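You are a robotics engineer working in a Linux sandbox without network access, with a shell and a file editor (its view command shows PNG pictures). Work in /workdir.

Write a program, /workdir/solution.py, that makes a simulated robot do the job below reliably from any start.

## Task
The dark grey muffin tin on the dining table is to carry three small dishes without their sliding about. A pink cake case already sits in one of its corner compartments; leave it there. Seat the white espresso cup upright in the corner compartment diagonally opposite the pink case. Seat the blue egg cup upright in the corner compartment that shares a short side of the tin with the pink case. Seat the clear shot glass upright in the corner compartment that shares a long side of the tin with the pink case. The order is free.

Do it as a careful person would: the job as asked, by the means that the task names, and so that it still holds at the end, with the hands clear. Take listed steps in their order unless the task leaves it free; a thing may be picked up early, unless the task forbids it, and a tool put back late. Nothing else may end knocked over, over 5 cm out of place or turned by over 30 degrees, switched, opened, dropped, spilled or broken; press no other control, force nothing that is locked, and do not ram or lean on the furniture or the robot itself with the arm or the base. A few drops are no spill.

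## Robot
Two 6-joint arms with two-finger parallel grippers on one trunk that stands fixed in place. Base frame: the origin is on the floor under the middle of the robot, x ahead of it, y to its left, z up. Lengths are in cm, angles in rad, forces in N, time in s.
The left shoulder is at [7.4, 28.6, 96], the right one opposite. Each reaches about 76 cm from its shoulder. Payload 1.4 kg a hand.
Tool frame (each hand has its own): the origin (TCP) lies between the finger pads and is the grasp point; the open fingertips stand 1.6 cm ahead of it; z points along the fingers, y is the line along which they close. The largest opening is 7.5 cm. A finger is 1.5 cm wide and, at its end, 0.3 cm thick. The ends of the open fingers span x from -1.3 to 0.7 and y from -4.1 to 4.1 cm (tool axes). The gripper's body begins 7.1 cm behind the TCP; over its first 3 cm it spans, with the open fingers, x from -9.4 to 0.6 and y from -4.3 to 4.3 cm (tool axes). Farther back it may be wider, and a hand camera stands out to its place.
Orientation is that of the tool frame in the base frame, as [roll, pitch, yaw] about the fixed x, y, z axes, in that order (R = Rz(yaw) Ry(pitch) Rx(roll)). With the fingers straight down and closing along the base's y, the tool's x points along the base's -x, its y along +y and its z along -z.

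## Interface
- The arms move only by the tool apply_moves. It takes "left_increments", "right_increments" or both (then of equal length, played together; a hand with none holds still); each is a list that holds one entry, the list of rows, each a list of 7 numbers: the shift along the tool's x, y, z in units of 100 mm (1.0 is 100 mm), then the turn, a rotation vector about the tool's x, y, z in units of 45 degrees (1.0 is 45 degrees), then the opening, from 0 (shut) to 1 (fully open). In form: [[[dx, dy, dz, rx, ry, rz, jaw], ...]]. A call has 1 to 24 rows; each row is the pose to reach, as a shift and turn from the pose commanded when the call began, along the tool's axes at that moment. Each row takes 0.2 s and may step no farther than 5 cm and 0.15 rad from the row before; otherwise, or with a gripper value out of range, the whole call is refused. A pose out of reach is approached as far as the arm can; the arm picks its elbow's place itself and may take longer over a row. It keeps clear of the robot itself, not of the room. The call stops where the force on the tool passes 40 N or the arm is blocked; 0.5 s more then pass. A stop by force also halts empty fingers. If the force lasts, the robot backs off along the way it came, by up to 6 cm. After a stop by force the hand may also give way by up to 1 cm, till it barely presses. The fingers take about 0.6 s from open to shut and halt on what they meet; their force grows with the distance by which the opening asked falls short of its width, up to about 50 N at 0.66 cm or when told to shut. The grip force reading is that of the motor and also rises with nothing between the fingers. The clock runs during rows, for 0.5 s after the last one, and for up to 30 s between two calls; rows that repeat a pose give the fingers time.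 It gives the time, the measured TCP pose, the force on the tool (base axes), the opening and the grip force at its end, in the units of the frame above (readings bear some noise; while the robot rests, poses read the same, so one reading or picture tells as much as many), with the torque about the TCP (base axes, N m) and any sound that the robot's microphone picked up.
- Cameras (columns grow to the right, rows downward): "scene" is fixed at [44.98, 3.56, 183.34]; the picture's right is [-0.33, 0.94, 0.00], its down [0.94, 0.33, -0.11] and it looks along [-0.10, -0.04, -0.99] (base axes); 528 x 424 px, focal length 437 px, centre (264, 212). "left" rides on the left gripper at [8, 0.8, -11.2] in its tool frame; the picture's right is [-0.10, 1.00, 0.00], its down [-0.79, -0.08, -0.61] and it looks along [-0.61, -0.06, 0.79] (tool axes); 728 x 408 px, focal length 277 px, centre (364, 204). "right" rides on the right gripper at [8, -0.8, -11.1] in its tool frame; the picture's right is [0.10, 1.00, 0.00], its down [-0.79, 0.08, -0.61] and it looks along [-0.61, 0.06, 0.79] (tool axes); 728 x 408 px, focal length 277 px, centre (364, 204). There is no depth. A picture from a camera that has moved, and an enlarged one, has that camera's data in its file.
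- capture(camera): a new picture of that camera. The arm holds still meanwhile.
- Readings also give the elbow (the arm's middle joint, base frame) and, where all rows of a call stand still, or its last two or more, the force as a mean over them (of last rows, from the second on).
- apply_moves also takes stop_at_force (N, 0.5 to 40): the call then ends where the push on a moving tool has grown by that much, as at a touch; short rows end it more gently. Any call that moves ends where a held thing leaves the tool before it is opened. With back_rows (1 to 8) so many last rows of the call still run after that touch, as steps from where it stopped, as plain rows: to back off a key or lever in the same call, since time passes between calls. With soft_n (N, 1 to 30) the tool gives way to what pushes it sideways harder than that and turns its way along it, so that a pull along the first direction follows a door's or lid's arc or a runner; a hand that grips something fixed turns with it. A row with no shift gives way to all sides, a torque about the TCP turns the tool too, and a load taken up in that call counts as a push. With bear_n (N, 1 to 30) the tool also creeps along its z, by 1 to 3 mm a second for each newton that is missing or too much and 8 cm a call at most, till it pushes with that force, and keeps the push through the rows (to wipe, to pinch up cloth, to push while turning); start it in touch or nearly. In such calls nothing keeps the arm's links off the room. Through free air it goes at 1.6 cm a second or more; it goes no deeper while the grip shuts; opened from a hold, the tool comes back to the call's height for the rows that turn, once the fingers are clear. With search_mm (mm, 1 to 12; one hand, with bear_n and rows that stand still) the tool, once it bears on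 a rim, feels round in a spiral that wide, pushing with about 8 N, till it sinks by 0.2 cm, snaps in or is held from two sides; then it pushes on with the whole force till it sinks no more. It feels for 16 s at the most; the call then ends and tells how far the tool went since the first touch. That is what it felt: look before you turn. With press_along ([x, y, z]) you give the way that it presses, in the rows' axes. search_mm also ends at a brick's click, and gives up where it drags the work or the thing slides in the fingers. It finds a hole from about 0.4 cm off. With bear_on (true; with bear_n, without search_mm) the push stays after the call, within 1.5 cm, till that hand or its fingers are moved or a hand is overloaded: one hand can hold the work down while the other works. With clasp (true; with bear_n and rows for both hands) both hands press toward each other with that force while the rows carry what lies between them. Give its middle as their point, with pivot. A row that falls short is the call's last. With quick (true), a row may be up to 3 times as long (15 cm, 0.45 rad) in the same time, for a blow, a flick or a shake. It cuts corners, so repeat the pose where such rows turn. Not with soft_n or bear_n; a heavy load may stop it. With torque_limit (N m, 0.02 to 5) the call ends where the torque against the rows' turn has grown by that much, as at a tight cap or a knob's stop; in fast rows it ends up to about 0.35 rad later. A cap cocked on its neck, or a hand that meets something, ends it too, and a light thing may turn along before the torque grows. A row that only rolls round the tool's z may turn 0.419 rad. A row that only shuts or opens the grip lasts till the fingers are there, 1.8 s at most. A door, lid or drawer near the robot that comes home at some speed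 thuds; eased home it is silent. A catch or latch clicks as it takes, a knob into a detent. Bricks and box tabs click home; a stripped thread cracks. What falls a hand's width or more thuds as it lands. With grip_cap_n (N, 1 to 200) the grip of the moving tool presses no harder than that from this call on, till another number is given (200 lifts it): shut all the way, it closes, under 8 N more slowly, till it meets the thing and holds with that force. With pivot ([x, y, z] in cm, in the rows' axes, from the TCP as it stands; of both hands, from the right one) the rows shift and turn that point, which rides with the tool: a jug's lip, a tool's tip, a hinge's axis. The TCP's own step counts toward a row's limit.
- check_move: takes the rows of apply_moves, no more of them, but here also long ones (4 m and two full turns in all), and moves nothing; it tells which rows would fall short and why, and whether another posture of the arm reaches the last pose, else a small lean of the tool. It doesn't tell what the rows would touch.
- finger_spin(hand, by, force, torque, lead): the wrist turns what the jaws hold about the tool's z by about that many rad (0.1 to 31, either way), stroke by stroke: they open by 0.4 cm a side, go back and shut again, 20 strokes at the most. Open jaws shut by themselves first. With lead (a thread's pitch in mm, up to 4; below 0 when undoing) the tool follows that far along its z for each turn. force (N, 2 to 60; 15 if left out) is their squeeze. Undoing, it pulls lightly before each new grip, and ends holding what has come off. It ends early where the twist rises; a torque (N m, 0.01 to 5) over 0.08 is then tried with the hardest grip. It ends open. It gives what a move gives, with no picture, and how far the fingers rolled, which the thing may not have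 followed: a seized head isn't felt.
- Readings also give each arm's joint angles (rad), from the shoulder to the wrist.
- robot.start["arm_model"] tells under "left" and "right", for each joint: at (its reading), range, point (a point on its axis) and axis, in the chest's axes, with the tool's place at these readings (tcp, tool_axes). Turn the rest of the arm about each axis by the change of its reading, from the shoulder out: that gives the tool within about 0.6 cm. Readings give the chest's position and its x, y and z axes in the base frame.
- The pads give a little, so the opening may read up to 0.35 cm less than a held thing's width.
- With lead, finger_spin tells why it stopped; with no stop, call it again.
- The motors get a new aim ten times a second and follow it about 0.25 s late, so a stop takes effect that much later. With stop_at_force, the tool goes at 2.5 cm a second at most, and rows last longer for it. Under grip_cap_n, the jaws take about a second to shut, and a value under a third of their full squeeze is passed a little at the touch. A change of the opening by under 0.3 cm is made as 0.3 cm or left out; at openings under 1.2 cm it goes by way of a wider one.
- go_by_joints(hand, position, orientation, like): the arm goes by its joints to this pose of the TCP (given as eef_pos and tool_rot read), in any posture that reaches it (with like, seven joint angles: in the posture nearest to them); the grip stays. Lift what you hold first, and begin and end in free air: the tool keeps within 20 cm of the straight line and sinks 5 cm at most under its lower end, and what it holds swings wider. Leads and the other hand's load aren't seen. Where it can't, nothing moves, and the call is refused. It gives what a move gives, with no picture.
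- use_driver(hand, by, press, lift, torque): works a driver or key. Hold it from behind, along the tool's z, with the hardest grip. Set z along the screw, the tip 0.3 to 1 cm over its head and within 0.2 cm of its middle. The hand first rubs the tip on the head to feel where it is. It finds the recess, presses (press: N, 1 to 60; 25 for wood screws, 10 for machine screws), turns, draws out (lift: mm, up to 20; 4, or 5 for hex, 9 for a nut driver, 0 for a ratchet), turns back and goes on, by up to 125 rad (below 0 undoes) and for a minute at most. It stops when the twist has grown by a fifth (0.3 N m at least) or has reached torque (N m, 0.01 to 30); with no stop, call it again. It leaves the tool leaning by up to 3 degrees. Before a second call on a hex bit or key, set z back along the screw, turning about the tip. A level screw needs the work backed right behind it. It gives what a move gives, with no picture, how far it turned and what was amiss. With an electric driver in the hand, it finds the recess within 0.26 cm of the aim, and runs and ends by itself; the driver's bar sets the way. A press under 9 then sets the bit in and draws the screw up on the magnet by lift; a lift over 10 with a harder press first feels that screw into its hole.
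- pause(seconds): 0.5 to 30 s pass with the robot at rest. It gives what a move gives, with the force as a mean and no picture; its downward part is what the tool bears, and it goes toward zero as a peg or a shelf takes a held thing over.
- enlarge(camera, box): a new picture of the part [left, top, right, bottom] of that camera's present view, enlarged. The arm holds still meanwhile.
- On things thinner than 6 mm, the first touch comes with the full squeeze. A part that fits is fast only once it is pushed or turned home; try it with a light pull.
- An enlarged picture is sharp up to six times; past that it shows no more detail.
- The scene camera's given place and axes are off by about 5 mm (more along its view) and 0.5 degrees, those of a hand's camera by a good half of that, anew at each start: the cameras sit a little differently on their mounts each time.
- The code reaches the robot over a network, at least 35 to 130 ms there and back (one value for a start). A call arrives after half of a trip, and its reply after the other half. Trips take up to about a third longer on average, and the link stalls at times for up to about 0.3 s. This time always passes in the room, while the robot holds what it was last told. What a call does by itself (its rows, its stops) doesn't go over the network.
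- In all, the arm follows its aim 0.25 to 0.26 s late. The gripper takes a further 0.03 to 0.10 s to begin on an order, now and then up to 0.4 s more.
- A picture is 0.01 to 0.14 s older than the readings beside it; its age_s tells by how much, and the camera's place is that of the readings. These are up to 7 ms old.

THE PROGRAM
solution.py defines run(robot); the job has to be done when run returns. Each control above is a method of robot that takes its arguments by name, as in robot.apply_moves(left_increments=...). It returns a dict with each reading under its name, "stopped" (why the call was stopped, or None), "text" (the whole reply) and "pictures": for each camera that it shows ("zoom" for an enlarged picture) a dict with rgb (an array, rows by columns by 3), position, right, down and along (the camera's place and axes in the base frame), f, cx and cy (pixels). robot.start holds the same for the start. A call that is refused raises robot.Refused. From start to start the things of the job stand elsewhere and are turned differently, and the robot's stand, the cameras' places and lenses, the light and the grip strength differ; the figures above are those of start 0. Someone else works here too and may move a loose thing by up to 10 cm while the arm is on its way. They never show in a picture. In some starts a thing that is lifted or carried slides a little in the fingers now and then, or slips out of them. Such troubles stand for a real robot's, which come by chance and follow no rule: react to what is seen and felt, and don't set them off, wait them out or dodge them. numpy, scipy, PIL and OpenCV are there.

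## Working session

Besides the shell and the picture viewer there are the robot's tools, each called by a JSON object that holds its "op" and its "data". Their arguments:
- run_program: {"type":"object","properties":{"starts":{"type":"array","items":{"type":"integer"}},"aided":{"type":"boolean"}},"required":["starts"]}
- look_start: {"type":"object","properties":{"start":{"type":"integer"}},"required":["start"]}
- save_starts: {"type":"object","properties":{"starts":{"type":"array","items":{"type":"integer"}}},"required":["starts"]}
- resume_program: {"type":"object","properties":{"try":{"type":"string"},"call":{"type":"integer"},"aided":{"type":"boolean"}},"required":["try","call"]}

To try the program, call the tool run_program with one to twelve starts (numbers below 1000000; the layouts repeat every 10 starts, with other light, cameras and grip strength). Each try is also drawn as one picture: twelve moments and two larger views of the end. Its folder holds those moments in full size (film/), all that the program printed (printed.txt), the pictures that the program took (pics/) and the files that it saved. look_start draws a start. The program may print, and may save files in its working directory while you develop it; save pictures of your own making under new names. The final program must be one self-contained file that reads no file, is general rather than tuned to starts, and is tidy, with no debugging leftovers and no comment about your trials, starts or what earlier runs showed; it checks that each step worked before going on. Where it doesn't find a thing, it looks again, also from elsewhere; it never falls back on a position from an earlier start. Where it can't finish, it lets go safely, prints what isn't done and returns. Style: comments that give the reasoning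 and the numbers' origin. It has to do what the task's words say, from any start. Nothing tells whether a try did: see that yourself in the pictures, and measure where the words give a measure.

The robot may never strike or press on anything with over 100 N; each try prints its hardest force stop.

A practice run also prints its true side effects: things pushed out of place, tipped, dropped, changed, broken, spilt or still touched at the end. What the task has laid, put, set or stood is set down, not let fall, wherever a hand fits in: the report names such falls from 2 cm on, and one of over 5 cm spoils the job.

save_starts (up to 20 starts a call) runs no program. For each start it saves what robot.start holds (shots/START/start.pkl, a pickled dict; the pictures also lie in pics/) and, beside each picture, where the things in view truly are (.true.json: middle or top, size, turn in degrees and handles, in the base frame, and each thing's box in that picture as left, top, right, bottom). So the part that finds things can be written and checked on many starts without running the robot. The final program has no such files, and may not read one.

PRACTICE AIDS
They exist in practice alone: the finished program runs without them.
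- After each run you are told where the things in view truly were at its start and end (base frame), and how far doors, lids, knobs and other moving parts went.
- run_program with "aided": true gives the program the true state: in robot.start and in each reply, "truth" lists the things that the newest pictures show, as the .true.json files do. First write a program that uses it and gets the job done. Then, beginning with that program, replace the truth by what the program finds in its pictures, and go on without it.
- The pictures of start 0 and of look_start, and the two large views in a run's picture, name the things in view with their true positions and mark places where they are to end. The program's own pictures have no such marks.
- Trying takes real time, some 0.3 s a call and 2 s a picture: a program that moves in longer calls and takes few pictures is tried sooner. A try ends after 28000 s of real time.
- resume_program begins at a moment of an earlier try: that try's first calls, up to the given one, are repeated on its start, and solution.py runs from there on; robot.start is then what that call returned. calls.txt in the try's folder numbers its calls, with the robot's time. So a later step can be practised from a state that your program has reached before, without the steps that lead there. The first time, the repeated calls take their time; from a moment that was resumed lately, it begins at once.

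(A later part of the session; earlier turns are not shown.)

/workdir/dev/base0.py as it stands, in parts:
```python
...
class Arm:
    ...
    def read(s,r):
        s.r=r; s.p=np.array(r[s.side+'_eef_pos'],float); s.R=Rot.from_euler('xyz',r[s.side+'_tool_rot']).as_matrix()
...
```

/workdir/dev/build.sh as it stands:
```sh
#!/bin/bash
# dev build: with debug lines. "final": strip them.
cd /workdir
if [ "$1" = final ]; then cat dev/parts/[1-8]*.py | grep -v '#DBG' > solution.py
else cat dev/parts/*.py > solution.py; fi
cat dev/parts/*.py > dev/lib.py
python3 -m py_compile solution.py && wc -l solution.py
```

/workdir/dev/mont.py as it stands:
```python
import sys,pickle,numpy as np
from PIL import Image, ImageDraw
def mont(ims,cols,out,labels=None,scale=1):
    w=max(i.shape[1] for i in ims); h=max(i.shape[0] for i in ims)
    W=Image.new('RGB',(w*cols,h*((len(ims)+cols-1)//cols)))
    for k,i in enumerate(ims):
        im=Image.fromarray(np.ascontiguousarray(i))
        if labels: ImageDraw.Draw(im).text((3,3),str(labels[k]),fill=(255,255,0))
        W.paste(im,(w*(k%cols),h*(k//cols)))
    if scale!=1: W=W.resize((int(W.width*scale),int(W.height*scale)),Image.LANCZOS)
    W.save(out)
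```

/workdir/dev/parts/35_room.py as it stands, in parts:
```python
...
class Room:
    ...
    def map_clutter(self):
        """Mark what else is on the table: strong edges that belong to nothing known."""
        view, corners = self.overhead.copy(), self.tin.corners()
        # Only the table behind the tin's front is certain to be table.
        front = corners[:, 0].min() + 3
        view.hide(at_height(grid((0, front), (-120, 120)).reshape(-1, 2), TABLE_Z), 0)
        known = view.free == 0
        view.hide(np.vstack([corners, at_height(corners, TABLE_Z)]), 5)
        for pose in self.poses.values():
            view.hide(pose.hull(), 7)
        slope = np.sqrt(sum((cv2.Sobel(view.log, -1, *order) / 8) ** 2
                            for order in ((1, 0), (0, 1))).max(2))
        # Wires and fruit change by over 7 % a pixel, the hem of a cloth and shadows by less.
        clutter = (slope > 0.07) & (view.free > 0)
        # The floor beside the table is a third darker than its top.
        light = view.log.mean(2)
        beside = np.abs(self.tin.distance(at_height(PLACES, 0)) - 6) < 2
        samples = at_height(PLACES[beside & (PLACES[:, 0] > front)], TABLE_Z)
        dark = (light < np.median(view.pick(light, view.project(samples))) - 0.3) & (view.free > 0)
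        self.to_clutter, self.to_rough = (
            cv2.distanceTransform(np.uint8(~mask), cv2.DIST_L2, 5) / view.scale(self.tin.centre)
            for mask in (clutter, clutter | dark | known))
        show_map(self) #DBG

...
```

```bash
cd /workdir; cat dev/parts/40_arm.py dev/parts/45_plan.py
```

```text
# ------------------------------------------------------------------------------------ the arms

JOINTS = [0, 1, 3, 4, 5, 6]     # the third of the seven readings is no joint
# How far each joint stays behind its command after a slow move, either way (measured).
FRICTION = np.array([0.0038, 0.0105, 0.0090, 0.0070, 0.0062, 0.0055])
GRIP_N = 20         # some twenty times a dish's weight, and far from harming china or glass
TRAVEL, CARRY, CREEP = 2.7, 1.3, 0.7        # mean cm a row
TURN_CM = 33        # a row may go 5 cm or 0.15 rad, so a radian counts as this many cm

# The hand as balls (x, y, z, radius in the tool frame), from overhead pictures of it. A finger
# is a flat wedge with a heel that stands far out; its y counts from its gripping face.
FINGER_BALLS = np.array([
    (-0.35, 0.15, 1.4, 0.2), (0.35, 0.15, 1.4, 0.2), (-1.1, 0.2, 0.5, 0.25), (0.4, 0.25, 0.2, 0.3),
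    (-1.9, 0.25, -0.4, 0.3), (0.3, 0.35, -1.2, 0.4), (-3.0, 0.35, -1.5, 0.45),
    (-4.3, 0.5, -2.7, 0.6), (0.1, 0.6, -2.8, 0.7), (-6.3, 0.9, -4.4, 1.0), (-8.7, 1.1, -5.2, 1.1),
    (-3.0, 1.1, -5.0, 1.2), (-0.3, 1.1, -5.2, 1.2)])
BODY_BALLS = np.array([
    (-8.0, 0, -7.5, 2.0), (-1.0, 0, -7.0, 1.8), (-4.5, 0, -8.0, 3.2), (-4.5, 0, -12.0, 3.4),
    (-4.5, 0, -16.6, 4.8), (2.0, 0, -12.0, 0.8), (5.0, 0, -12.0, 0.8), (8.0, 0, -12.0, 2.0)])


def hand_balls(gap):
    """Middles and radii of the hand's balls. The radii include a margin that grows with the
    distance from the fingertips, as the camera watches only those."""
    finger = FINGER_BALLS + (0, gap / 2, 0, 0)
    balls = np.vstack([finger, finger * (1, -1, 1, 1), BODY_BALLS])
    return balls[:, :3], balls[:, 3] + 0.1 + 0.05 * norm((balls[:, :3] - FINGERTIP)[:, ::2])


def tool_axes(yaw, lean):
    """Fingers down, then leaned outward by `lean` toward the heading `yaw`."""
    return turn(yaw * UP) @ turn((0, -lean, 0)) @ np.diag([-1.0, 1.0, -1.0])


class Arm:
    """One arm. `tcp` and `axes` are the hand's pose as best known: the readings, corrected by
    what its camera has seen. Goals are given in the same terms."""

    def __init__(self, robot, side):
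        self.robot, self.side = robot, side
        start, model = robot.start, robot.start["arm_model"][side]
        chest, chest_axes = np.array(start["chest position"]), np.array(start["chest axes"])
        self.joint_points = np.array(model["point"])[JOINTS] @ chest_axes + chest
        self.joint_axes = unit(np.array(model["axis"])[JOINTS] @ chest_axes)
        self.model_joints = np.array(model["at"])[JOINTS]
        self.model_pose = (np.array(model["tcp"]) @ chest_axes + chest,
                           turn(rotvec_of((np.array(model["tool_axes"]) @ chest_axes).T)))
        self.limits = np.array(model["range"])[JOINTS].T
        self.base = self.joint_points[0]

        self.offset, self.twist = np.zeros(3), np.eye(3)    # what the readings are off by
        self.aligned = False                                # whether those have been measured
        self.friction, self.sag = FRICTION, np.zeros(6)     # each joint's lag
        self.jaw = 1.0
        self.take_readings(start)
        self.command = self.reading

        view = View(start["pictures"][side])
        self.camera_place = (view.place - self.tcp) @ self.axes     # as given (tool frame)
        self.camera_axes = self.axes.T @ view.axes
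        self.camera_shift, self.camera_score = np.zeros(3), 0.0     # as found from the fingers

    # -- state

    def take_readings(self, reply):
        rotation = Rotation.from_euler("xyz", reply[self.side + "_tool_rot"]).as_matrix()
        self.reading = np.array(reply[self.side + "_eef_pos"], float), rotation
        self.gap = reply[self.side + "_finger_gap"]

    @property
    def tcp(self):
        return self.reading[0] + self.offset

    @property
    def axes(self):
        return self.reading[1] @ self.twist

    def bearing(self, point):
        return np.arctan2(point[..., 1] - self.base[1], point[..., 0] - self.base[0])

    # -- kinematics, for one pose or for many at once

    def forward(self, joints):
        """The place and axes that the readings give at these joint angles, and the Jacobian."""
        rotation, shift, lines = np.eye(3), np.zeros(3), []
        for point, axis, angle in zip(self.joint_points, self.joint_axes,
                                      (joints - self.model_joints).T):
            point, axis = rotation @ point + shift, rotation @ axis
            lines.append((point, axis))
            step = turn(axis * angle[..., None])
            rotation, shift = step @ rotation, rotated(step, shift - point) + point
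        tcp = rotation @ self.model_pose[0] + shift
        columns = [np.concatenate(np.broadcast_arrays(np.cross(axis, tcp - point), axis), -1)
                   for point, axis in lines]
        return tcp, rotation @ self.model_pose[1], np.stack(columns, -1)

    def inverse(self, tcp, axes):
        """Joint angles (elbow up) that give these readings; NaN where there are none."""
        joints = np.zeros(tcp.shape[:-1] + (6,)) + (0.0, 0.6, 1.7, 0.7, np.pi / 2, 0.0)
        joints[..., 0] = self.bearing(tcp)
        roll = joints[..., 0] - np.arctan2(-axes[..., 0, 1], axes[..., 1, 1])
        joints[..., 5] = (roll + np.pi) % (2 * np.pi) - np.pi
        for _ in range(12):
            joints = np.clip(joints, *self.limits)
            at, at_axes, jacobian = self.forward(joints)
            error = np.concatenate([tcp - at, rotvec_of(axes @ inverted(at_axes))], -1)
            step = np.linalg.solve(inverted(jacobian) @ jacobian + 1e-4 * np.eye(6),
                                   inverted(jacobian) @ error[..., None])[..., 0]
            joints = joints + step / np.maximum(1, np.abs(step).max(-1, keepdims=True) / 0.4)
        return np.where(np.abs(error).max(-1, keepdims=True) < 1e-3, joints, np.nan)

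    def joints_for(self, tcp, axes):
        return self.inverse(tcp - self.offset, axes @ self.twist.T)

    def pose_at(self, joints):
        tcp, axes, _ = self.forward(joints)
        return tcp + self.offset, axes @ self.twist

    def is_easy(self, joints):
        """Whether a posture leaves room for corrections. The elbow is straight at 0.24."""
        inside = (joints > self.limits[0] + 0.1) & (joints < self.limits[1] - 0.1)
        return inside.all(-1) & (joints[..., 2] > 0.7)

    # -- moving

    def play(self, rows):
        """Play rows; a call that ends early is a trouble."""
        reply = self.robot.apply_moves(**{self.side + "_increments": [rows]}, grip_cap_n=GRIP_N)
        self.take_readings(reply)
        if reply["stopped"] or "out of reach" in reply["text"]:
            self.command = self.reading
            raise Trouble(reply["stopped"] or "a pose is out of reach")

    def send(self, path, pace):
        """Command a smooth move through poses that are given as readings."""
        places, rotations = (np.array(part) for part in zip(self.command, *path))
        swings = norm(rotvec_of(inverted(rotations[:-1]) @ rotations[1:]))
        steps = np.maximum(norm(np.diff(places, axis=0)), TURN_CM * swings)
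        marks = np.append(0, np.cumsum(steps + 1e-6))
        slerp = Slerp(marks, Rotation.from_matrix(rotations))
        # A call has up to 24 rows. It eases in and out, so its top speed is 1.57 times the mean.
        calls = int(np.ceil(marks[-1] / pace / 22))
        count = int(np.ceil(marks[-1] / pace / calls)) + 2
        ease = (1 - np.cos(np.linspace(0, np.pi, count + 1)[1:])) / 2
        for call in range(calls):
            at = np.minimum((call + ease) / calls, 1) * marks[-1]
            place = np.stack([np.interp(at, marks, column) for column in places.T], 1)
            rotation = slerp(at).as_matrix()
            start, axes = self.command
            self.play(np.column_stack([(place - start) @ axes / 10,
                                       rotvec_of(axes.T @ rotation) / (np.pi / 4),
                                       np.full(count, self.jaw)]).tolist())
            self.command = place[-1], rotation[-1]

    def move(self, tcp, axes, pace=TRAVEL, within=None, via=()):
        """Go to a pose, straight or `via` others. With `within` (cm), correct until the
        readings are that near to it.

        Friction holds each joint back by a fixed angle, 6 mm at the tool in all, so the command
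        leads the goal by that angle in the direction that the joint has to turn.
        """
        goal = self.joints_for(tcp, axes)
        if np.isnan(goal).any():
            raise Trouble("a pose is out of reach")
        via = [(place - self.offset, rotation @ self.twist.T) for place, rotation in via]
        for _ in range(3):
            before, commanded = self.inverse(*self.reading), self.inverse(*self.command)
            way = np.nan_to_num(np.sign(goal - before) * (np.abs(goal - before) > 0.0015))
            lead = np.where(way != 0, self.sag + way * self.friction,
                            np.nan_to_num(commanded - before))
            self.send([*via, self.forward(np.clip(goal + lead, *self.limits))[:2]], pace)
            miss = norm(self.tcp - tcp)
            log(f"   move {self.side} {np.round(tcp, 1)} miss {np.round(self.tcp - tcp, 2)} gap {self.gap}") #DBG
            if within is None:
                return
            if miss > 1.5:
                raise Trouble("the arm is held up")
            # What a joint falls short by may be sag or friction; each takes half the blame.
            short = 0.45 * np.nan_to_num(goal - self.inverse(*self.reading))
            self.sag = np.clip(self.sag + (way != 0) * short, -0.02, 0.02)
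            self.friction = np.clip(self.friction + way * short, 0.3 * FRICTION, 1.5 * FRICTION)
            if miss < within:
                return
            via, pace = [], CREEP

    def relax(self):
        """Take back the push on whatever the hand has met."""
        joints = self.inverse(*self.reading) + self.sag
        self.send([self.reading if np.isnan(joints).any() else self.forward(joints)[:2]], CREEP)

    def set_gap(self, gap):
        self.jaw = float(np.clip(gap / FULL_GAP, 0, 1))
        self.play([[0.0] * 6 + [self.jaw]] * 3)

    # -- seeing

    def find_fingers(self, view):
        """Learn where the camera sits on the hand from the open fingers' outline. The picture
        with the clearest outline counts, as the dark fingers are faint in front of the tin."""
        view.place, view.axes = self.camera_place, self.camera_axes
        fit = fit_contour(view, finger_contour, FINGERTIP, (1e-4,) * 3 + (0.3,) * 3,
                          (3, 2, 1.3, 1.3), 2000)
        log(f"   fingers {fit.score:.2f} {np.round(-fit.motion[3:], 2)}") #DBG
        if fit.score > max(self.camera_score, 0.5):
            self.camera_shift, self.camera_score = -fit.motion[3:], fit.score

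    def pose_camera(self, view):
        """Give a view its camera's corrected pose."""
        view.place = self.tcp + self.axes @ (self.camera_place + self.camera_shift)
        view.axes = self.axes @ self.camera_axes

    def hide_hand(self, view):
        root = [(0.9, 7.2, -5.6), (0.9, 3.75, -5.6), (-6.5, 3.75, -5.2)]
        finger = np.vstack([FINGER_OUTLINE, root]) - (0, (FULL_GAP - self.gap) / 2, 0)
        palm = np.array([(x, y, z) for x in (-9.4, 0.6) for y in (-6, 6) for z in (-5.6, -9)])
        for points in (finger, finger * (1, -1, 1), palm):
            view.hide(points @ self.axes.T + self.tcp, int(view.f / 90))

    def look(self):
        view = View(self.robot.capture(camera=self.side)["pictures"][self.side])
        # The picture brings the newest readings along, in the form of its camera's pose.
        rotation = view.axes @ self.camera_axes.T
        self.reading = view.place - rotation @ self.camera_place, rotation
        if self.gap > FULL_GAP - 0.1 and self.camera_score < 0.9:
            self.find_fingers(view)
        self.pose_camera(view)
        self.hide_hand(view)
        return view

    def look_closely(self, view, pose):
        """An enlarged picture of a dish that is expected at `pose`."""
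        zoom = enlarge(self.robot, self.side, view, pose.middle, 5.5)
        if zoom is not None:
            self.hide_hand(zoom)
        return zoom

    def align(self, view, tin, poses):
        """Correct the hand's pose, and the view's, by the wells that the view shows.
        Returns whether enough of them were seen."""
        clear = view.copy()
        for pose in poses:
            clear.hide(pose.hull(), 4)
        rims = tin.rims([index for index in WELLS if index != CASE.well])
        if clear.shows(rims[0]).sum() < 60:
            return False
        # At first the hand is off by up to 6 degrees and the overhead camera by up to 2 cm.
        # After that the angles change little with posture, and the place by up to 1 cm.
        if self.aligned:
            spread, blurs = np.repeat([0.6 * DEG, 0.5], 3), (5, 3, 3, 2, 2, 1.3)
        else:
            spread, blurs = np.repeat([3.0 * DEG, 1.2], 3), (8, 8, 5, 5, 3, 3, 2, 2, 1.3)
        fit = fit_contour(clear, lambda _eye: rims, self.tcp, spread, blurs)
        log(f"   align {self.side} {fit.score:.2f} n{fit.count} rot {np.round(fit.motion[:3] / DEG, 1)} shift {np.round(fit.motion[3:], 2)}") #DBG
        show("tin", clear, fit.apply(rims[0])) #DBG
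        if fit.score < 0.6 or fit.count < 60:       # a true fit scores 0.8 to 0.9
            return False
        tcp, axes = fit.undo(self.tcp), fit.rotation.T @ self.axes
        self.offset, self.twist = tcp - self.reading[0], self.reading[1].T @ axes
        self.aligned = True
        self.pose_camera(view)
        return True


# ------------------------------------------------------------------------------------ planning

ROLLS = np.arange(0, 360, 15) * DEG
PITCHES = np.arange(-180, 180, 5) * DEG
# Kinds of grip: how far below the rim the pads sit, how far the fingertips reach beyond the
# dish's axis, and a cost. The first is the firmest; the short ones fit into a well.
BITES = ((0.7, 1.25, 0.0), (0.25, 1.25, 0.3), (1.5, 1.25, 0.1), (2.6, 1.25, 0.6),
         (0.7, 0.75, 1.2), (1.7, 0.75, 1.2))
LEAST_SLACK, SLACK = 0.4, 0.75      # between each open finger and the dish
APPROACH = 6.0                      # straight run of the hand along its fingers
CLUTTER_COST = 100.0                # more than any sum of other costs


@dataclass
class Hold:
    """A pose of the hand that has a dish between its fingers."""
    cost: float
    arm: Arm
    grip: Pose          # the dish in the tool frame
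    tcp: np.ndarray
    axes: np.ndarray
    gap: float          # as wide as the fingers may open there

    def fitted_to(self, pose):
        """The hand's place and axes for the same grip, if the dish is at `pose`."""
        axes = turn_onto(self.axes @ self.grip.axis, pose.axis) @ self.axes
        return pose.rim - axes @ self.grip.rim, axes


class Planner:
    """Chooses how to grip a dish and where to put it.

    The fingers always close across the dish. A grip is then the fingers' angle to its axis and
    their place along it, and the hand is still free to roll round that axis. One grip has to
    serve at both ends of a move. If none leads to the seat, the dish is stood on the table
    first, and if even that is impossible it is laid down in a handier direction.
    """

    def __init__(self, room, arms, dish):
        self.room, self.arms, self.dish = room, arms, dish
        axes = -np.stack([np.sin(PITCHES), 0 * PITCHES, np.cos(PITCHES)], 1)
        # The fingers' ends span x from -1.3 to 0.7, so their middle is a little off the TCP.
        self.grips = [Pose(dish, FINGERTIP - (0.2, 0, beyond) + depth * axis, axis)
                      for depth, beyond, _ in BITES for axis in axes]
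        self.grip_costs = np.repeat([cost for _, _, cost in BITES], len(axes))
        self._holds, self._stages = {}, [[(room.tin.seat(dish), 0.0)]]

    def holds(self, arm, pose, grips):
        """For each grip, the best way for an arm to hold the dish at `pose`. The cost of one
        that hits something or is out of reach is infinite."""
        frames = inverted(np.array([grip.frame() for grip in grips]))
        axes = (pose.frame() @ turn(ROLLS[:, None] * UP) @ frames[:, None]).reshape(-1, 3, 3)
        tcps = pose.rim - rotated(axes, np.repeat([grip.rim for grip in grips], len(ROLLS), 0))
        costs, spare = np.full(len(axes), np.inf), np.zeros(len(axes))
        lean = angle_between(axes[:, :, 2], -UP)
        keep = np.flatnonzero((lean < 65 * DEG) & (norm(tcps - arm.base) < 76))
        middles, radii = hand_balls(2 * (self.dish.radius + LEAST_SLACK))
        spare[keep] = np.inf
        for back in (0, 1.5, 3.5, APPROACH):
            balls = tcps[keep, None] + (middles - back * UP) @ inverted(axes[keep])
            room = (self.room.clearance(balls, self.dish) - radii).min(1)
            spare[keep] = np.minimum(spare[keep], room)
            keep = keep[room > 0]
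        if len(keep):
            tcp, rotation = tcps[keep], axes[keep]
            joints = arm.joints_for(tcp, rotation)
            easy = arm.is_easy(joints)
            for away in (APPROACH * UP, -APPROACH * rotation[:, :, 2]):
                easy &= arm.joints_for(tcp + away, rotation)[:, 2] > 0.5
            balls = tcp[:, None] + middles @ inverted(rotation)
            cluttered = (self.room.clutter_clearance(balls) < radii + 1).any(1)
            # Each term is 1 where it begins to be awkward: a leaning hand, a slanted grip, a
            # rolled wrist, a stretched elbow and a tight place.
            cost = ((lean[keep] / (45 * DEG)) ** 2 + (rotation[:, 2, 1] / np.sin(25 * DEG)) ** 2
                    + (joints[:, 5] / (100 * DEG)) ** 2
                    + (np.maximum(1.3 - joints[:, 2], 0) / 0.6) ** 2
                    + (np.maximum(0.6 - spare[keep], 0) / 0.6) ** 2 + CLUTTER_COST * cluttered)
            costs[keep[easy]] = cost[easy]
        gaps = 2 * (self.dish.radius + np.clip(LEAST_SLACK + spare, LEAST_SLACK, SLACK))
        best = costs.reshape(len(grips), -1).argmin(1) + len(ROLLS) * np.arange(len(grips))
        return [Hold(costs[k], arm, grip, tcps[k], axes[k], gaps[k])
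                for k, grip in zip(best, grips)]

    def all_holds(self, arm, pose):
        if (arm, pose) not in self._holds:
            self._holds[arm, pose] = self.holds(arm, pose, self.grips)
        return self._holds[arm, pose]

    def link(self, start, goal):
        """The cost of the cheapest move from one pose to another, and its hold at the start."""
        best = np.inf, None
        # A long way from the dish's middle, the grip has to bear a torque when the dish lies.
        lever = max(np.sin(start.tilt), np.sin(goal.tilt)) * np.array(
            [norm(grip.middle - FINGERTIP + UP) for grip in self.grips])
        for arm in self.arms:
            picks = self.all_holds(arm, start)
            costs = self.grip_costs + (lever / 2.5) ** 2 + [hold.cost for hold in picks]
            if np.isfinite(costs).any():
                costs += [hold.cost for hold in self.all_holds(arm, goal)]
            if costs.min() < best[0]:
                best = costs.min(), picks[costs.argmin()]
        return best

    def stage(self, steps):
        """Poses that are this many moves from the seat, each with the cost of those moves."""
        while len(self._stages) <= steps:
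            later = [entry for stage in self._stages for entry in stage]
            axes = [UP] if len(self._stages) == 1 else LYING_AXES[::3]
            poses = [Pose.around(self.dish, spot, axis).on_table() for axis in axes
                     for arm in self.arms for spot in self.room.free_spots(self.dish, arm.base)]
            costs = [min(self.link(pose, goal)[0] + rest for goal, rest in later) for pose in poses]
            self._stages.append([entry for entry in zip(poses, costs) if np.isfinite(entry[1])])
        return self._stages[steps]

    def best_move(self, offer):
        """The goal and the hold of the move that leaves the fewest more to do. offer(goal)
        gives the cost and the hold for going there."""
        best = np.inf, None, None
        for steps in range(3):
            for goal, rest in self.stage(steps):
                cost, hold = offer(goal)
                if cost + rest < best[0]:
                    best = cost + rest, goal, hold
            if best[0] < CLUTTER_COST:
                break
        if best[1] is None:
            raise Trouble(f"no way to move the {self.dish.name} is within reach")
        log(f"   PLAN stage {steps} cost {best[0]:.1f} goal {np.round(best[1].middle, 1)} tilt {best[1].tilt / DEG:.0f} {best[2].arm.side} grip {np.round(best[2].grip.rim, 1)} pitch {np.arctan2(*-best[2].grip.axis[::2]) / DEG:.0f} z {np.round(best[2].axes[:, 2], 2)} y {np.round(best[2].axes[:, 1], 2)} gap {best[2].gap:.1f}") #DBG
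        return best[1:]

    def pick(self, pose):
        """The hold with which to pick the dish up."""
        if not any(np.isfinite(hold.cost) for arm in self.arms
                   for hold in self.all_holds(arm, pose)):
            raise Trouble(f"the fingers cannot get at the {self.dish.name}")
        return self.best_move(lambda goal: self.link(pose, goal))[1]

    def put(self, arm, held):
        """Where to put the dish as it now sits in the hand, and the hold there. Set down with
        a tilt of up to 8 degrees it rights itself, which helps where room is short."""
        tilts = np.array([0, -4, 4, -8, 8]) * DEG
        grips = [Pose.around(self.dish, held.middle, turn((0, tilt, 0)) @ held.axis)
                 for tilt in tilts]

        def offer(goal):
            holds = self.holds(arm, goal, grips)
            costs = (tilts / (3 * DEG)) ** 2 + [hold.cost for hold in holds]
            return costs.min(), holds[costs.argmin()]

        return self.best_move(offer)


def route(room, arm, tcp, axes, held=None):
    """Poses on the way to a goal, raised just enough to clear everything; so the first may
    lie above the hand, and the last above the goal.

    The joints turn evenly, as that stays within reach however far the hand has to turn. A dish
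    is carried low, to keep its fall short if it slips."""
    joints = np.linspace(arm.joints_for(arm.tcp, arm.axes), arm.joints_for(tcp, axes), 30)
    if np.isnan(joints).any():
        raise Trouble("a pose is out of reach")
    places, rotations = arm.pose_at(joints)
    middles, radii = hand_balls(arm.gap)
    if held is not None:
        hull = held.hull()
        middles, radii = np.vstack([middles, hull]), np.append(radii, np.full(len(hull), 0.4))
    radii = radii + (2.5 if held is None else 1.0)      # a moving hand strays from its path
    balls = places[:, None] + middles @ inverted(rotations)
    lowest = (balls[..., 2] - radii).min(1)
    for level in TABLE_Z + np.arange(0.05, 20, 0.2):
        lift = (np.maximum(np.linspace(*lowest[[0, -1]], len(lowest)), level) - lowest)[:, None]
        lifted = balls + lift[..., None] * UP
        clear = room.clearance(lifted, held and held.dish)
        if held is None:
            clear = np.minimum(clear, room.clutter_clearance(lifted))
        if (clear > radii).all():
            break
    return list(zip(places + lift * UP, rotations))
```

```bash
cd /workdir; cat dev/parts/50_job.py dev/parts/90_debug.py; cat dev/pr.sh dev/ev.py dev/dbg.py dev/t8.py
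```

```text
# ------------------------------------------------------------------------------------- the job

# The far seat first, so that the hand need not reach over the glass.
DISHES = (CUP, GLASS, EGG_CUP)
# Middles of the squares, 22 cm wide, in which the table is searched for a lost dish.
TILES = at_height(grid((42, 64), (-44, -22, 0, 22, 44)).reshape(-1, 2), TIN_TOP_Z)
ROUNDS = 20         # three if all goes well; a fall costs up to four more
MOST_FAILURES = 5   # with one dish


class Job:
    def __init__(self, robot):
        self.robot = robot
        self.arms = [Arm(robot, "left"), Arm(robot, "right")]
        self.room = None
        self.last_seen = {}         # each dish's latest pose, also in a hand
        self.seated = set()         # seen from near in their seats, and not moved since
        self.failures = dict.fromkeys(DISHES, 0)

    # -- going places

    def travel(self, arm, tcp, axes, held=None):
        """Go over everything to a pose, or with a dish in hand to a place just above it."""
        path = route(self.room, arm, tcp, axes, held)
        pace = TRAVEL if held is None else CARRY
        if path[0][0][2] > arm.tcp[2] + 1:
            arm.move(*path[0], CARRY)
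        arm.move(*path[-1], pace, via=path[1:-1])
        if held is None and path[-1][0][2] > tcp[2] + 1:
            arm.move(tcp, axes, CARRY)

    def park(self, arm, swing=50 * DEG):
        """Take the hand out of the overhead camera's way, at the height where it began."""
        yaw = np.sign(arm.base[1]) * swing
        tcp, axes = at_height(arm.base + 27 * heading(yaw), 98), tool_axes(yaw / 2, 15 * DEG)
        if norm(arm.tcp - tcp) < 3:
            return
        if arm.tcp[2] > 92 or self.room is None:
            arm.move(tcp, axes)
        else:
            self.travel(arm, tcp, axes)

    def face(self, arm, point, distance):
        """Point the open hand at a place from that far away, as steeply as the arm can."""
        for other in self.arms:
            if other is not arm:
                self.park(other)
        axes = np.array([tool_axes(arm.bearing(point), lean) for lean in np.arange(10, 51, 5) * DEG])
        tcps = point - distance * axes[:, :, 2]
        easy = np.flatnonzero(arm.is_easy(arm.joints_for(tcps, axes)))
        if not len(easy):
            raise Trouble("a place is out of reach")
        self.travel(arm, tcps[easy[0]], axes[easy[0]])

    def align(self, arm):
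        """Before an arm's first work, learn over the tin what its readings are off by."""
        tin = self.room.tin
        for nearer, distance in ((4, 14), (7, 18), (10, 13)):
            if arm.aligned:
                return
            self.face(arm, tin.centre - nearer * heading(arm.bearing(tin.centre)), distance)
            arm.align(arm.look(), tin, self.room.poses.values())
        if not arm.aligned:
            raise Trouble(f"the {arm.side} camera does not make out the tin")

    def nearest_arm(self, point):
        arm = min(self.arms, key=lambda arm: norm(point - arm.base))
        self.align(arm)
        return arm

    # -- finding

    def survey(self):
        """Find the tin and the dishes from above, with the hands out of the way."""
        for swing in np.array([50, 80, 30]) * DEG:
            for arm in self.arms:
                self.park(arm, swing)
            view = View(self.robot.capture(camera="scene")["pictures"]["scene"])
            tin = find_tin(view)
            if tin is not None:
                break
        else:
            raise Trouble("the tin with the pink case is not to be seen")
        log("SURVEY tin", np.round(tin.centre, 2), np.round(tin.axes[0], 3)) #DBG
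        room = Room(view, tin)
        # What is found is blanked out for the rest, so the plainest dish comes first.
        for guesses in (self.old_guesses, self.new_guesses):
            for dish in (EGG_CUP, CUP, GLASS):
                if dish not in room.poses:
                    self.check_from_above(room, guesses(room, dish))
        room.map_clutter()
        self.room = room
        self.last_seen.update(room.poses)
        # From above, height and tilt are less sure than the place.
        self.seated = {dish for dish in self.seated if dish in room.poses
                       and room.is_seated(room.poses[dish], 10 * DEG, 1.5)}

    def old_guesses(self, _room, dish):
        return [self.last_seen[dish]] if dish in self.last_seen else []

    def tiles_for(self, dish):
        """The squares to search: round the dish's last place, then the nearest first."""
        if dish not in self.last_seen:
            return list(TILES)
        last = self.last_seen[dish].middle
        return [at_height(last, TIN_TOP_Z), *TILES[np.argsort(norm(TILES - last))]]

    def new_guesses(self, room, dish):
        """Poses that the overhead camera suggests. They are worked out only as needed."""
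        def in_tile(tile):
            zoom = room.blank(enlarge(self.robot, "scene", room.overhead, tile, 15), dish)
            return [] if zoom is None else any_guesses(zoom, room.tin, dish, tile, 11.5, 5.0)[:2]

        tiles = self.tiles_for(dish)
        if dish in self.last_seen:
            yield from in_tile(tiles.pop(0))
        yield from standing_guesses(room.blank(room.overhead, dish), room.tin, dish)[:4]
        for tile in tiles:
            yield from in_tile(tile)

    def check_from_above(self, room, guesses):
        """Try guesses in enlarged pictures; enter the first sure one, or else the best."""
        best = LIKELY
        for guess in guesses:
            zoom = room.blank(enlarge(self.robot, "scene", room.overhead, guess.middle, 7),
                              guess.dish)
            pose, score = fit_dish(zoom, room.tin, guess, 2 * DEG, (0.5, 0.5, 0.3))
            if score < SURE or guess.tilt > 10 * DEG:
                pose, score = identify(zoom, room.tin, guess)
            if score > best:
                best, room.poses[pose.dish] = score, room.settled(pose)
            if score > SURE:
                return

    def sweep(self, dish):
        """Look for a dish with the hands' cameras where the overhead one shows none."""
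        for tile in self.tiles_for(dish):
            try:
                arm = self.nearest_arm(tile)
                self.face(arm, tile, 18)
            except Trouble:
                continue
            view = arm.look()
            arm.align(view, self.room.tin, self.room.poses.values())
            blanked = self.room.blank(view, dish)
            for shift in at_height(grid((-8, 0, 8), (-8, 0, 8)).reshape(-1, 2), 0):
                for guess in any_guesses(blanked, self.room.tin, dish, tile + shift, 4.2, 5.0)[:1]:
                    zoom = self.room.blank(arm.look_closely(view, guess), dish)
                    pose, score = identify(zoom, self.room.tin, guess)
                    if score > SURE:
                        return self.note(pose)
        raise Trouble(f"the {dish.name} is not to be found")

    def note(self, pose):
        self.room.poses[pose.dish] = self.last_seen[pose.dish] = self.room.settled(pose)
        return self.room.poses[pose.dish]

    def sight(self, arm, pose, tilt, shift):
        """Measure a dish with the hand's camera, near where it is expected. If it does not fit
        well, or `tilt` is None, it is tried every way round."""
        view = arm.look()
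        arm.align(view, self.room.tin, [*self.room.others(pose.dish), pose])
        zoom = self.room.blank(arm.look_closely(view, pose), pose.dish)
        found = fit_dish(zoom, self.room.tin, pose, tilt or 8 * DEG, shift)
        if tilt is None or found[1] < LIKELY:
            found = max(found, identify(zoom, self.room.tin, pose, 2.0), key=lambda f: f[1])
        if found[1] < LIKELY:
            raise Trouble(f"the {pose.dish.name} is not where it was")
        return found[0]

    # -- handling

    def advance(self, dish):
        """Bring a dish one move nearer to its seat, or see that it is there."""
        log("ADVANCE", dish.name) #DBG
        pose = self.room.poses.get(dish) or self.sweep(dish)
        arm = self.nearest_arm(pose.middle)
        self.face(arm, pose.middle, 11)
        plain = pose.tilt == 0      # it stands on the table
        pose = self.note(self.sight(arm, pose, 1 * DEG if plain else None, 0.8))
        if not self.room.is_seated(pose, 5 * DEG, 0.5):
            seat = self.room.tin.seat(dish)
            if any(other.clearance(seat.hull()).min() < 0 for other in self.room.others(dish)):
                raise Trouble(f"something is in the way of the {dish.name}")
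            pose = self.shift(pose)
        if self.room.is_seated(pose, 5 * DEG, 0.5):
            self.seated.add(dish)

    def shift(self, pose):
        """Pick a dish up and put it down. Returns its pose as seen afterwards."""
        planner = Planner(self.room, self.arms, pose.dish)
        hold = planner.pick(pose)
        if not hold.arm.aligned:
            self.align(hold.arm)
            planner = Planner(self.room, self.arms, pose.dish)
            hold = planner.pick(pose)
        arm = hold.arm
        for other in self.arms:
            if other is not arm:
                self.park(other)
        held = self.grip(hold, pose)
        try:
            held, goal, put = self.carry(planner, arm, held)
            held = self.lower(goal, put, held)
        except (Trouble, self.robot.Refused):
            self.abandon(hold, pose, held)
            raise
        self.let_go(arm, put.gap)
        pose = self.note(self.sight(arm, self.last_seen[pose.dish], 4 * DEG, 0.4))
        if norm(pose.middle - goal.middle) > 2.5 or angle_between(pose.axis, goal.axis) > 30 * DEG:
            raise Trouble(f"the {pose.dish.name} did not stay as it was put")
        return pose

    def grip(self, hold, pose):
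        """Close in on a dish step by step and grip it. Returns its pose in the tool frame."""
        arm, planned = hold.arm, pose
        tcp, axes = hold.fitted_to(pose)
        self.travel(arm, tcp - APPROACH * axes[:, 2], axes)
        arm.set_gap(hold.gap)
        for back in (3.0, 0, 0, 0, None):
            seen = self.sight(arm, pose, 1 * DEG if planned.tilt == 0 else 3 * DEG, 0.4)
            # The plan's margins hold only near to what it was made for.
            if norm(seen.middle - planned.middle) > 2 or angle_between(seen.axis, planned.axis) > 0.3:
                self.note(seen)
                raise Trouble(f"the {pose.dish.name} is not as it seemed")
            pose = Pose(pose.dish, seen.rim, self.room.settled(seen).axis)
            tcp, axes = hold.fitted_to(pose)
            # A pad is 1.5 cm wide; within a third of that it bears on the dish's widest part.
            off = norm(tcp - arm.tcp)
            log("   grip error", np.round((arm.tcp - tcp) @ axes, 2)) #DBG
            if off < (0.3 if back is not None else 0.5):
                break
            if back is None:
                raise Trouble("the hand does not settle on its place")
            arm.move(tcp - back * axes[:, 2], axes, CREEP, within=0.4 if back else 0.25)
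        held = pose.in_hand(arm.tcp, arm.axes)
        arm.set_gap(0)
        log("   gap", arm.gap) #DBG
        self.check_grip(arm, pose.dish)
        return held.shifted((0, -held.rim[1], 0))       # the fingers have centred it

    @staticmethod
    def check_grip(arm, dish):
        """The dishes taper by up to 0.6 cm where they are gripped, and the pads give 0.35."""
        if not -1.1 < arm.gap - 2 * dish.radius < 0.5:
            raise Trouble(f"the {dish.name} is not between the fingers as it should be")

    def watch(self, arm, held):
        """Measure the dish in the hand, as it may slide there."""
        self.check_grip(arm, held.dish)
        view = arm.look()
        others = self.room.others(held.dish)
        self.tin_in_view = arm.align(view, self.room.tin, [*others, held.in_room(arm.tcp, arm.axes)])
        expected = held.in_room(arm.tcp, arm.axes)
        zoom = self.room.blank(arm.look_closely(view, expected), held.dish)
        seen, score = fit_dish(zoom, self.room.tin, expected, 3 * DEG, 0.3)
        if score < SURE:
            seen, score = max((seen, score), fit_dish(zoom, self.room.tin, expected, 12 * DEG, 0.5, 8000),
                              key=lambda found: found[1])
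        self.last_seen[held.dish] = seen if score > LIKELY else expected
        held = self.last_seen[held.dish].in_hand(arm.tcp, arm.axes)
        log("   held", np.round(held.rim, 2), np.round(held.axis, 2)) #DBG
        return held

    def carry(self, planner, arm, held):
        """Lift the dish and take it over its goal. Returns the dish in the tool frame, the
        goal and the hold there."""
        goal, put = planner.put(arm, held)
        arm.move(*route(self.room, arm, put.tcp, put.axes, held)[0], CARRY)
        held = self.watch(arm, held)
        for _ in range(3):
            goal, put = planner.put(arm, held)
            self.travel(arm, put.tcp, put.axes, held)
            before, held = held, self.watch(arm, held)
            if angle_between(before.axis, held.axis) < 3 * DEG:
                break
        return held, goal, put

    def lower(self, goal, put, held):
        """Set the dish down, steering by what the camera sees of it and of the tin."""
        arm = put.arm
        into_well = self.room.tin.distance(goal.middle) < 0
        if into_well and not self.tin_in_view:
            raise Trouble("the tin is not where it was")

        def go(height, within):
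            dish = held.in_room(np.zeros(3), put.axes)
            arm.move(at_height(goal.foot - dish.foot, goal.bottom - dish.bottom + height),
                     put.axes, CREEP, within)
            return self.watch(arm, held)

        # The arm gives 1 cm to 5 N, so aiming a little too low is a light touch. Away from the
        # tin the hand's height is less sure.
        heights = (TIN_TOP_Z + 0.7 - goal.bottom, 1.0, -0.25) if into_well else (1.0, -0.6)
        for _ in range(3):
            for height in heights:
                held = go(height, 0.3 if height > 0 else None)
            seen = self.last_seen[held.dish]
            log("   down", np.round(seen.foot - goal.foot, 2)) #DBG
            if seen.bottom < goal.bottom + (0.4 if into_well else 0.8):
                return held
        raise Trouble(f"the {held.dish.name} does not go down")

    def let_go(self, arm, gap):
        """Open the fingers and draw the hand back along them."""
        arm.relax()
        arm.set_gap(gap)
        self.draw_back(arm)

    @staticmethod
    def draw_back(arm):
        arm.move(arm.tcp - APPROACH * arm.axes[:, 2], arm.axes, CARRY)
        arm.set_gap(FULL_GAP)

    def abandon(self, hold, pose, held):
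        """End a move that has gone wrong. What is still in the hand is set down, not let fall."""
        arm = hold.arm
        self.last_seen[pose.dish] = held.in_room(arm.tcp, arm.axes)

    def free_hands(self):
        for arm in self.arms:
            if arm.tcp[2] < 85:
                arm.move(arm.tcp + 4 * UP, arm.axes, CARRY)
            if arm.jaw < 1:
                arm.set_gap(FULL_GAP)

    def next_dish(self):
        """The dish to work on; after a failure the others get their turn first."""
        left = [dish for dish in DISHES
                if dish not in self.seated and self.failures[dish] < MOST_FAILURES]
        return min(left, key=self.failures.get, default=None)


def run(robot):
    robot = Spy(robot) #DBG
    job = Job(robot)
    for _ in range(ROUNDS):
        dish = None
        try:
            job.survey()
            dish = job.next_dish()
            if dish is None:
                break
            job.advance(dish)
        except (Trouble, robot.Refused) as trouble:
            log("TROUBLE", trouble) #DBG
            if dish is not None:
                job.failures[dish] += 1
            job.free_hands()
    for dish in DISHES:
        if dish not in job.seated:
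            print(f"Not done: the {dish.name} is not in its compartment.")


def log(*a):
    with open("log.txt", "a") as f:
        print(*a, file=f)


_shown = [0]
def show(tag, view, points):
    import os
    os.makedirs("dbg", exist_ok=True)
    im = view.rgb.copy()
    im[view.free == 0] //= 2
    for p in view.project(points):
        if abs(p).max() < 3000:
            cv2.circle(im, (int(p[0] * 8), int(p[1] * 8)), 8, (0, 255, 0), -1, cv2.LINE_AA, 3)
    cv2.putText(im, f"{_shown[0]} c{Spy.calls} {tag}", (4, view.size[1] - 8), 0, 0.7, (255, 255, 0), 2)
    cv2.imwrite(f"dbg/{_shown[0]:03d}.jpg", im[..., ::-1], [cv2.IMWRITE_JPEG_QUALITY, 85])
    log(f"      [dbg {_shown[0]} call {Spy.calls}]")
    _shown[0] += 1


class Spy:
    calls = 0
    truth = {}
    def __init__(self, robot):
        self.r, self.start, self.Refused, self.last = robot, robot.start, robot.Refused, {}
        self.note(robot.start)
    def note(self, reply):
        import json
        for t in reply.get("truth") or []:
            if "centre" in t and t["name"] in ("espresso cup", "shot glass", "egg cup", "muffin tin", "cake case"):
                now = (*t["centre"], t["tilt"])
                Spy.truth[t["name"]] = t
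                if self.last.get(t["name"]) != now:
                    self.last[t["name"]] = now
                    log(f"      TRUTH {t['name']} {t['centre']} tilt {t['tilt']} c{Spy.calls}")
        if Spy.truth:
            with open("truth.jsonl", "a") as f:
                print(json.dumps([Spy.calls, Spy.truth]), file=f)
        for line in reply["text"].split("\n"):
            if "sound" in line or "heard" in line:
                log("      TEXT", line)
        if reply.get("stopped"):
            log("      STOPPED", reply["stopped"], f"c{Spy.calls}", reply.get("left_finger_gap"), reply.get("right_finger_gap"))
    def __getattr__(self, name):
        def call(**kw):
            Spy.calls += 1
            reply = getattr(self.r, name)(**kw)
            self.note(reply)
            return reply
        return call


def show_map(room):
    v = room.overhead.copy()
    v.rgb = v.rgb.copy()
    v.rgb[room.to_rough == 0] //= 2
    v.rgb[room.to_clutter == 0] = (255, 0, 0)
    show("clutter", v, np.vstack([room.free_spots(EGG_CUP, np.array([6, y, 92])) for y in (30, -30)] + [p.hull()[-16:] for p in room.poses.values()]))
#!/usr/bin/env python3
import sys,re,glob
s=open(glob.glob(f'/workdir/runs/{int(sys.argv[1]):03d}_start{sys.argv[2]}/log.txt')[0]).read()
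print(re.sub(' +',' ',re.sub(r'\n\s+\[dbg (\d+) call (\d+)\]',r' [#\1 c\2]',s)))
#!/usr/bin/env python3
# events of a batch: grips, slips, moves by others, troubles
import sys,re,glob,os
for d in sorted(glob.glob(f'/workdir/runs/{int(sys.argv[1]):03d}_start*')):
    L=open(d+'/log.txt').read().split('\n'); print('==',os.path.basename(d))
    last={}; o=[]
    for l in L:
        m=re.match(r'\s+TRUTH (.*) \[(.*)\] tilt (\d+) c(\d+)',l)
        if m:
            n,p,t,c=m.group(1),[float(x) for x in m.group(2).split(',')],int(m.group(3)),m.group(4)
            if n in last:
                q,u=last[n]; dist=((p[0]-q[0])**2+(p[1]-q[1])**2)**.5
                if abs(t-u)>3 or (dist>1 and abs(p[2]-q[2])<0.15 and p[2]<79): o.append(f'[{n} {q}/{u}->{p}/{t} c{c}]')
            last[n]=(p,t)
        elif re.search('STOPPED|TROUBLE|TEXT',l): o.append('<'+l.strip().replace('; the commanded pose is now the measured one','')+'>')
        elif l.startswith('   gap'): o.append(l.strip())
    print(' '.join(o))
import sys,glob,cv2; sys.path.insert(0,'/workdir/dev')
from mont import mont
run=glob.glob(f'/workdir/runs/{int(sys.argv[1]):03d}_start{sys.argv[2]}')[0]; ids=[]
for a in sys.argv[3].split(','): ids+=list(range(int(a.split('-')[0]),int(a.split('-')[-1])+1))
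ims=[cv2.imread(f'{run}/dbg/{i:03d}.jpg') for i in ids]; ims=[i[...,::-1] for i in ims if i is not None]
cols=int(sys.argv[4]) if len(sys.argv)>4 else 4
mont(ims,cols,'/workdir/v/a.png',scale=min(1,1500/cols/max(i.shape[1] for i in ims)))
# offline: kinematics, clutter maps and plans on saved parked pictures
import sys,glob,json,pickle,time,os; sys.path.insert(0,'/workdir/dev')
import lib; from lib import *
from mont import mont
def load(f):
    j=json.load(open(f[:-4]+'.json')); j['rgb']=cv2.imread(f)[...,::-1].copy(); return View(j)
class R: pass
def arms(s=0):
    r=R(); r.start=pickle.load(open(f'/workdir/shots/{s}/start.pkl','rb')); return [Arm(r,'left'),Arm(r,'right')]
lib.log=print
if __name__=='__main__':
    A=arms(); a=A[1]; rng=np.random.default_rng(0)
    q=rng.uniform((-0.8,0,0.7,-1.2,0.7,-1.95),(1.2,1.6,2.3,1.4,2.4,1.95),(6000,6))
    p,Rm,_=a.forward(q); k=(Rm[:,2,2]<-np.cos(65*DEG))&(p[:,2]>77)&(p[:,2]<95)&(norm((p-a.base)[:,:2])>25)
    t=time.time(); j=a.inverse(p[k],Rm[k]); print(k.sum(),time.time()-t,np.isnan(j[:,0]).mean(),np.nanmax(np.abs(j-q[k])))
    ims=[]
    lib.show=lambda tag,v,pts: ims.append((v,pts))
    out=[]
    for s in (10,11,12,13,14,15,16,17,18,19,1,2):
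        f=sorted(glob.glob(f'runs/009_start{s}/pics/*_scene.png'))[1]; v=load(f); tin=find_tin(v); room=Room(v,tin)
        for d in (EGG_CUP,CUP,GLASS):
            g=standing_guesses(room.blank(v,d),tin,d)
            if g: room.poses[d]=g[0]
        room.map_clutter(); v,pts=ims[-1]; im=v.rgb.copy()
        for p in v.project(pts): cv2.circle(im,tuple(p.astype(int).tolist()),2,(0,255,0),-1)
        out.append(im)
    mont(out,4,'v/a.png',scale=0.75)
```

```bash
cd /workdir; python3 - <<'E'
import re
p='dev/parts/35_room.py'; s=open(p).read()
s=s.replace("slope > 0.07","slope > 0.12").replace("- 0.3) & (view.free > 0)","- 0.5) & (view.free > 0)")
open(p,'w').write(s)
E
dev/build.sh; python3 dev/t8.py
```

```text
1588 solution.py
938 0.03221702575683594 0.0 1.0325074129013956e-14
```

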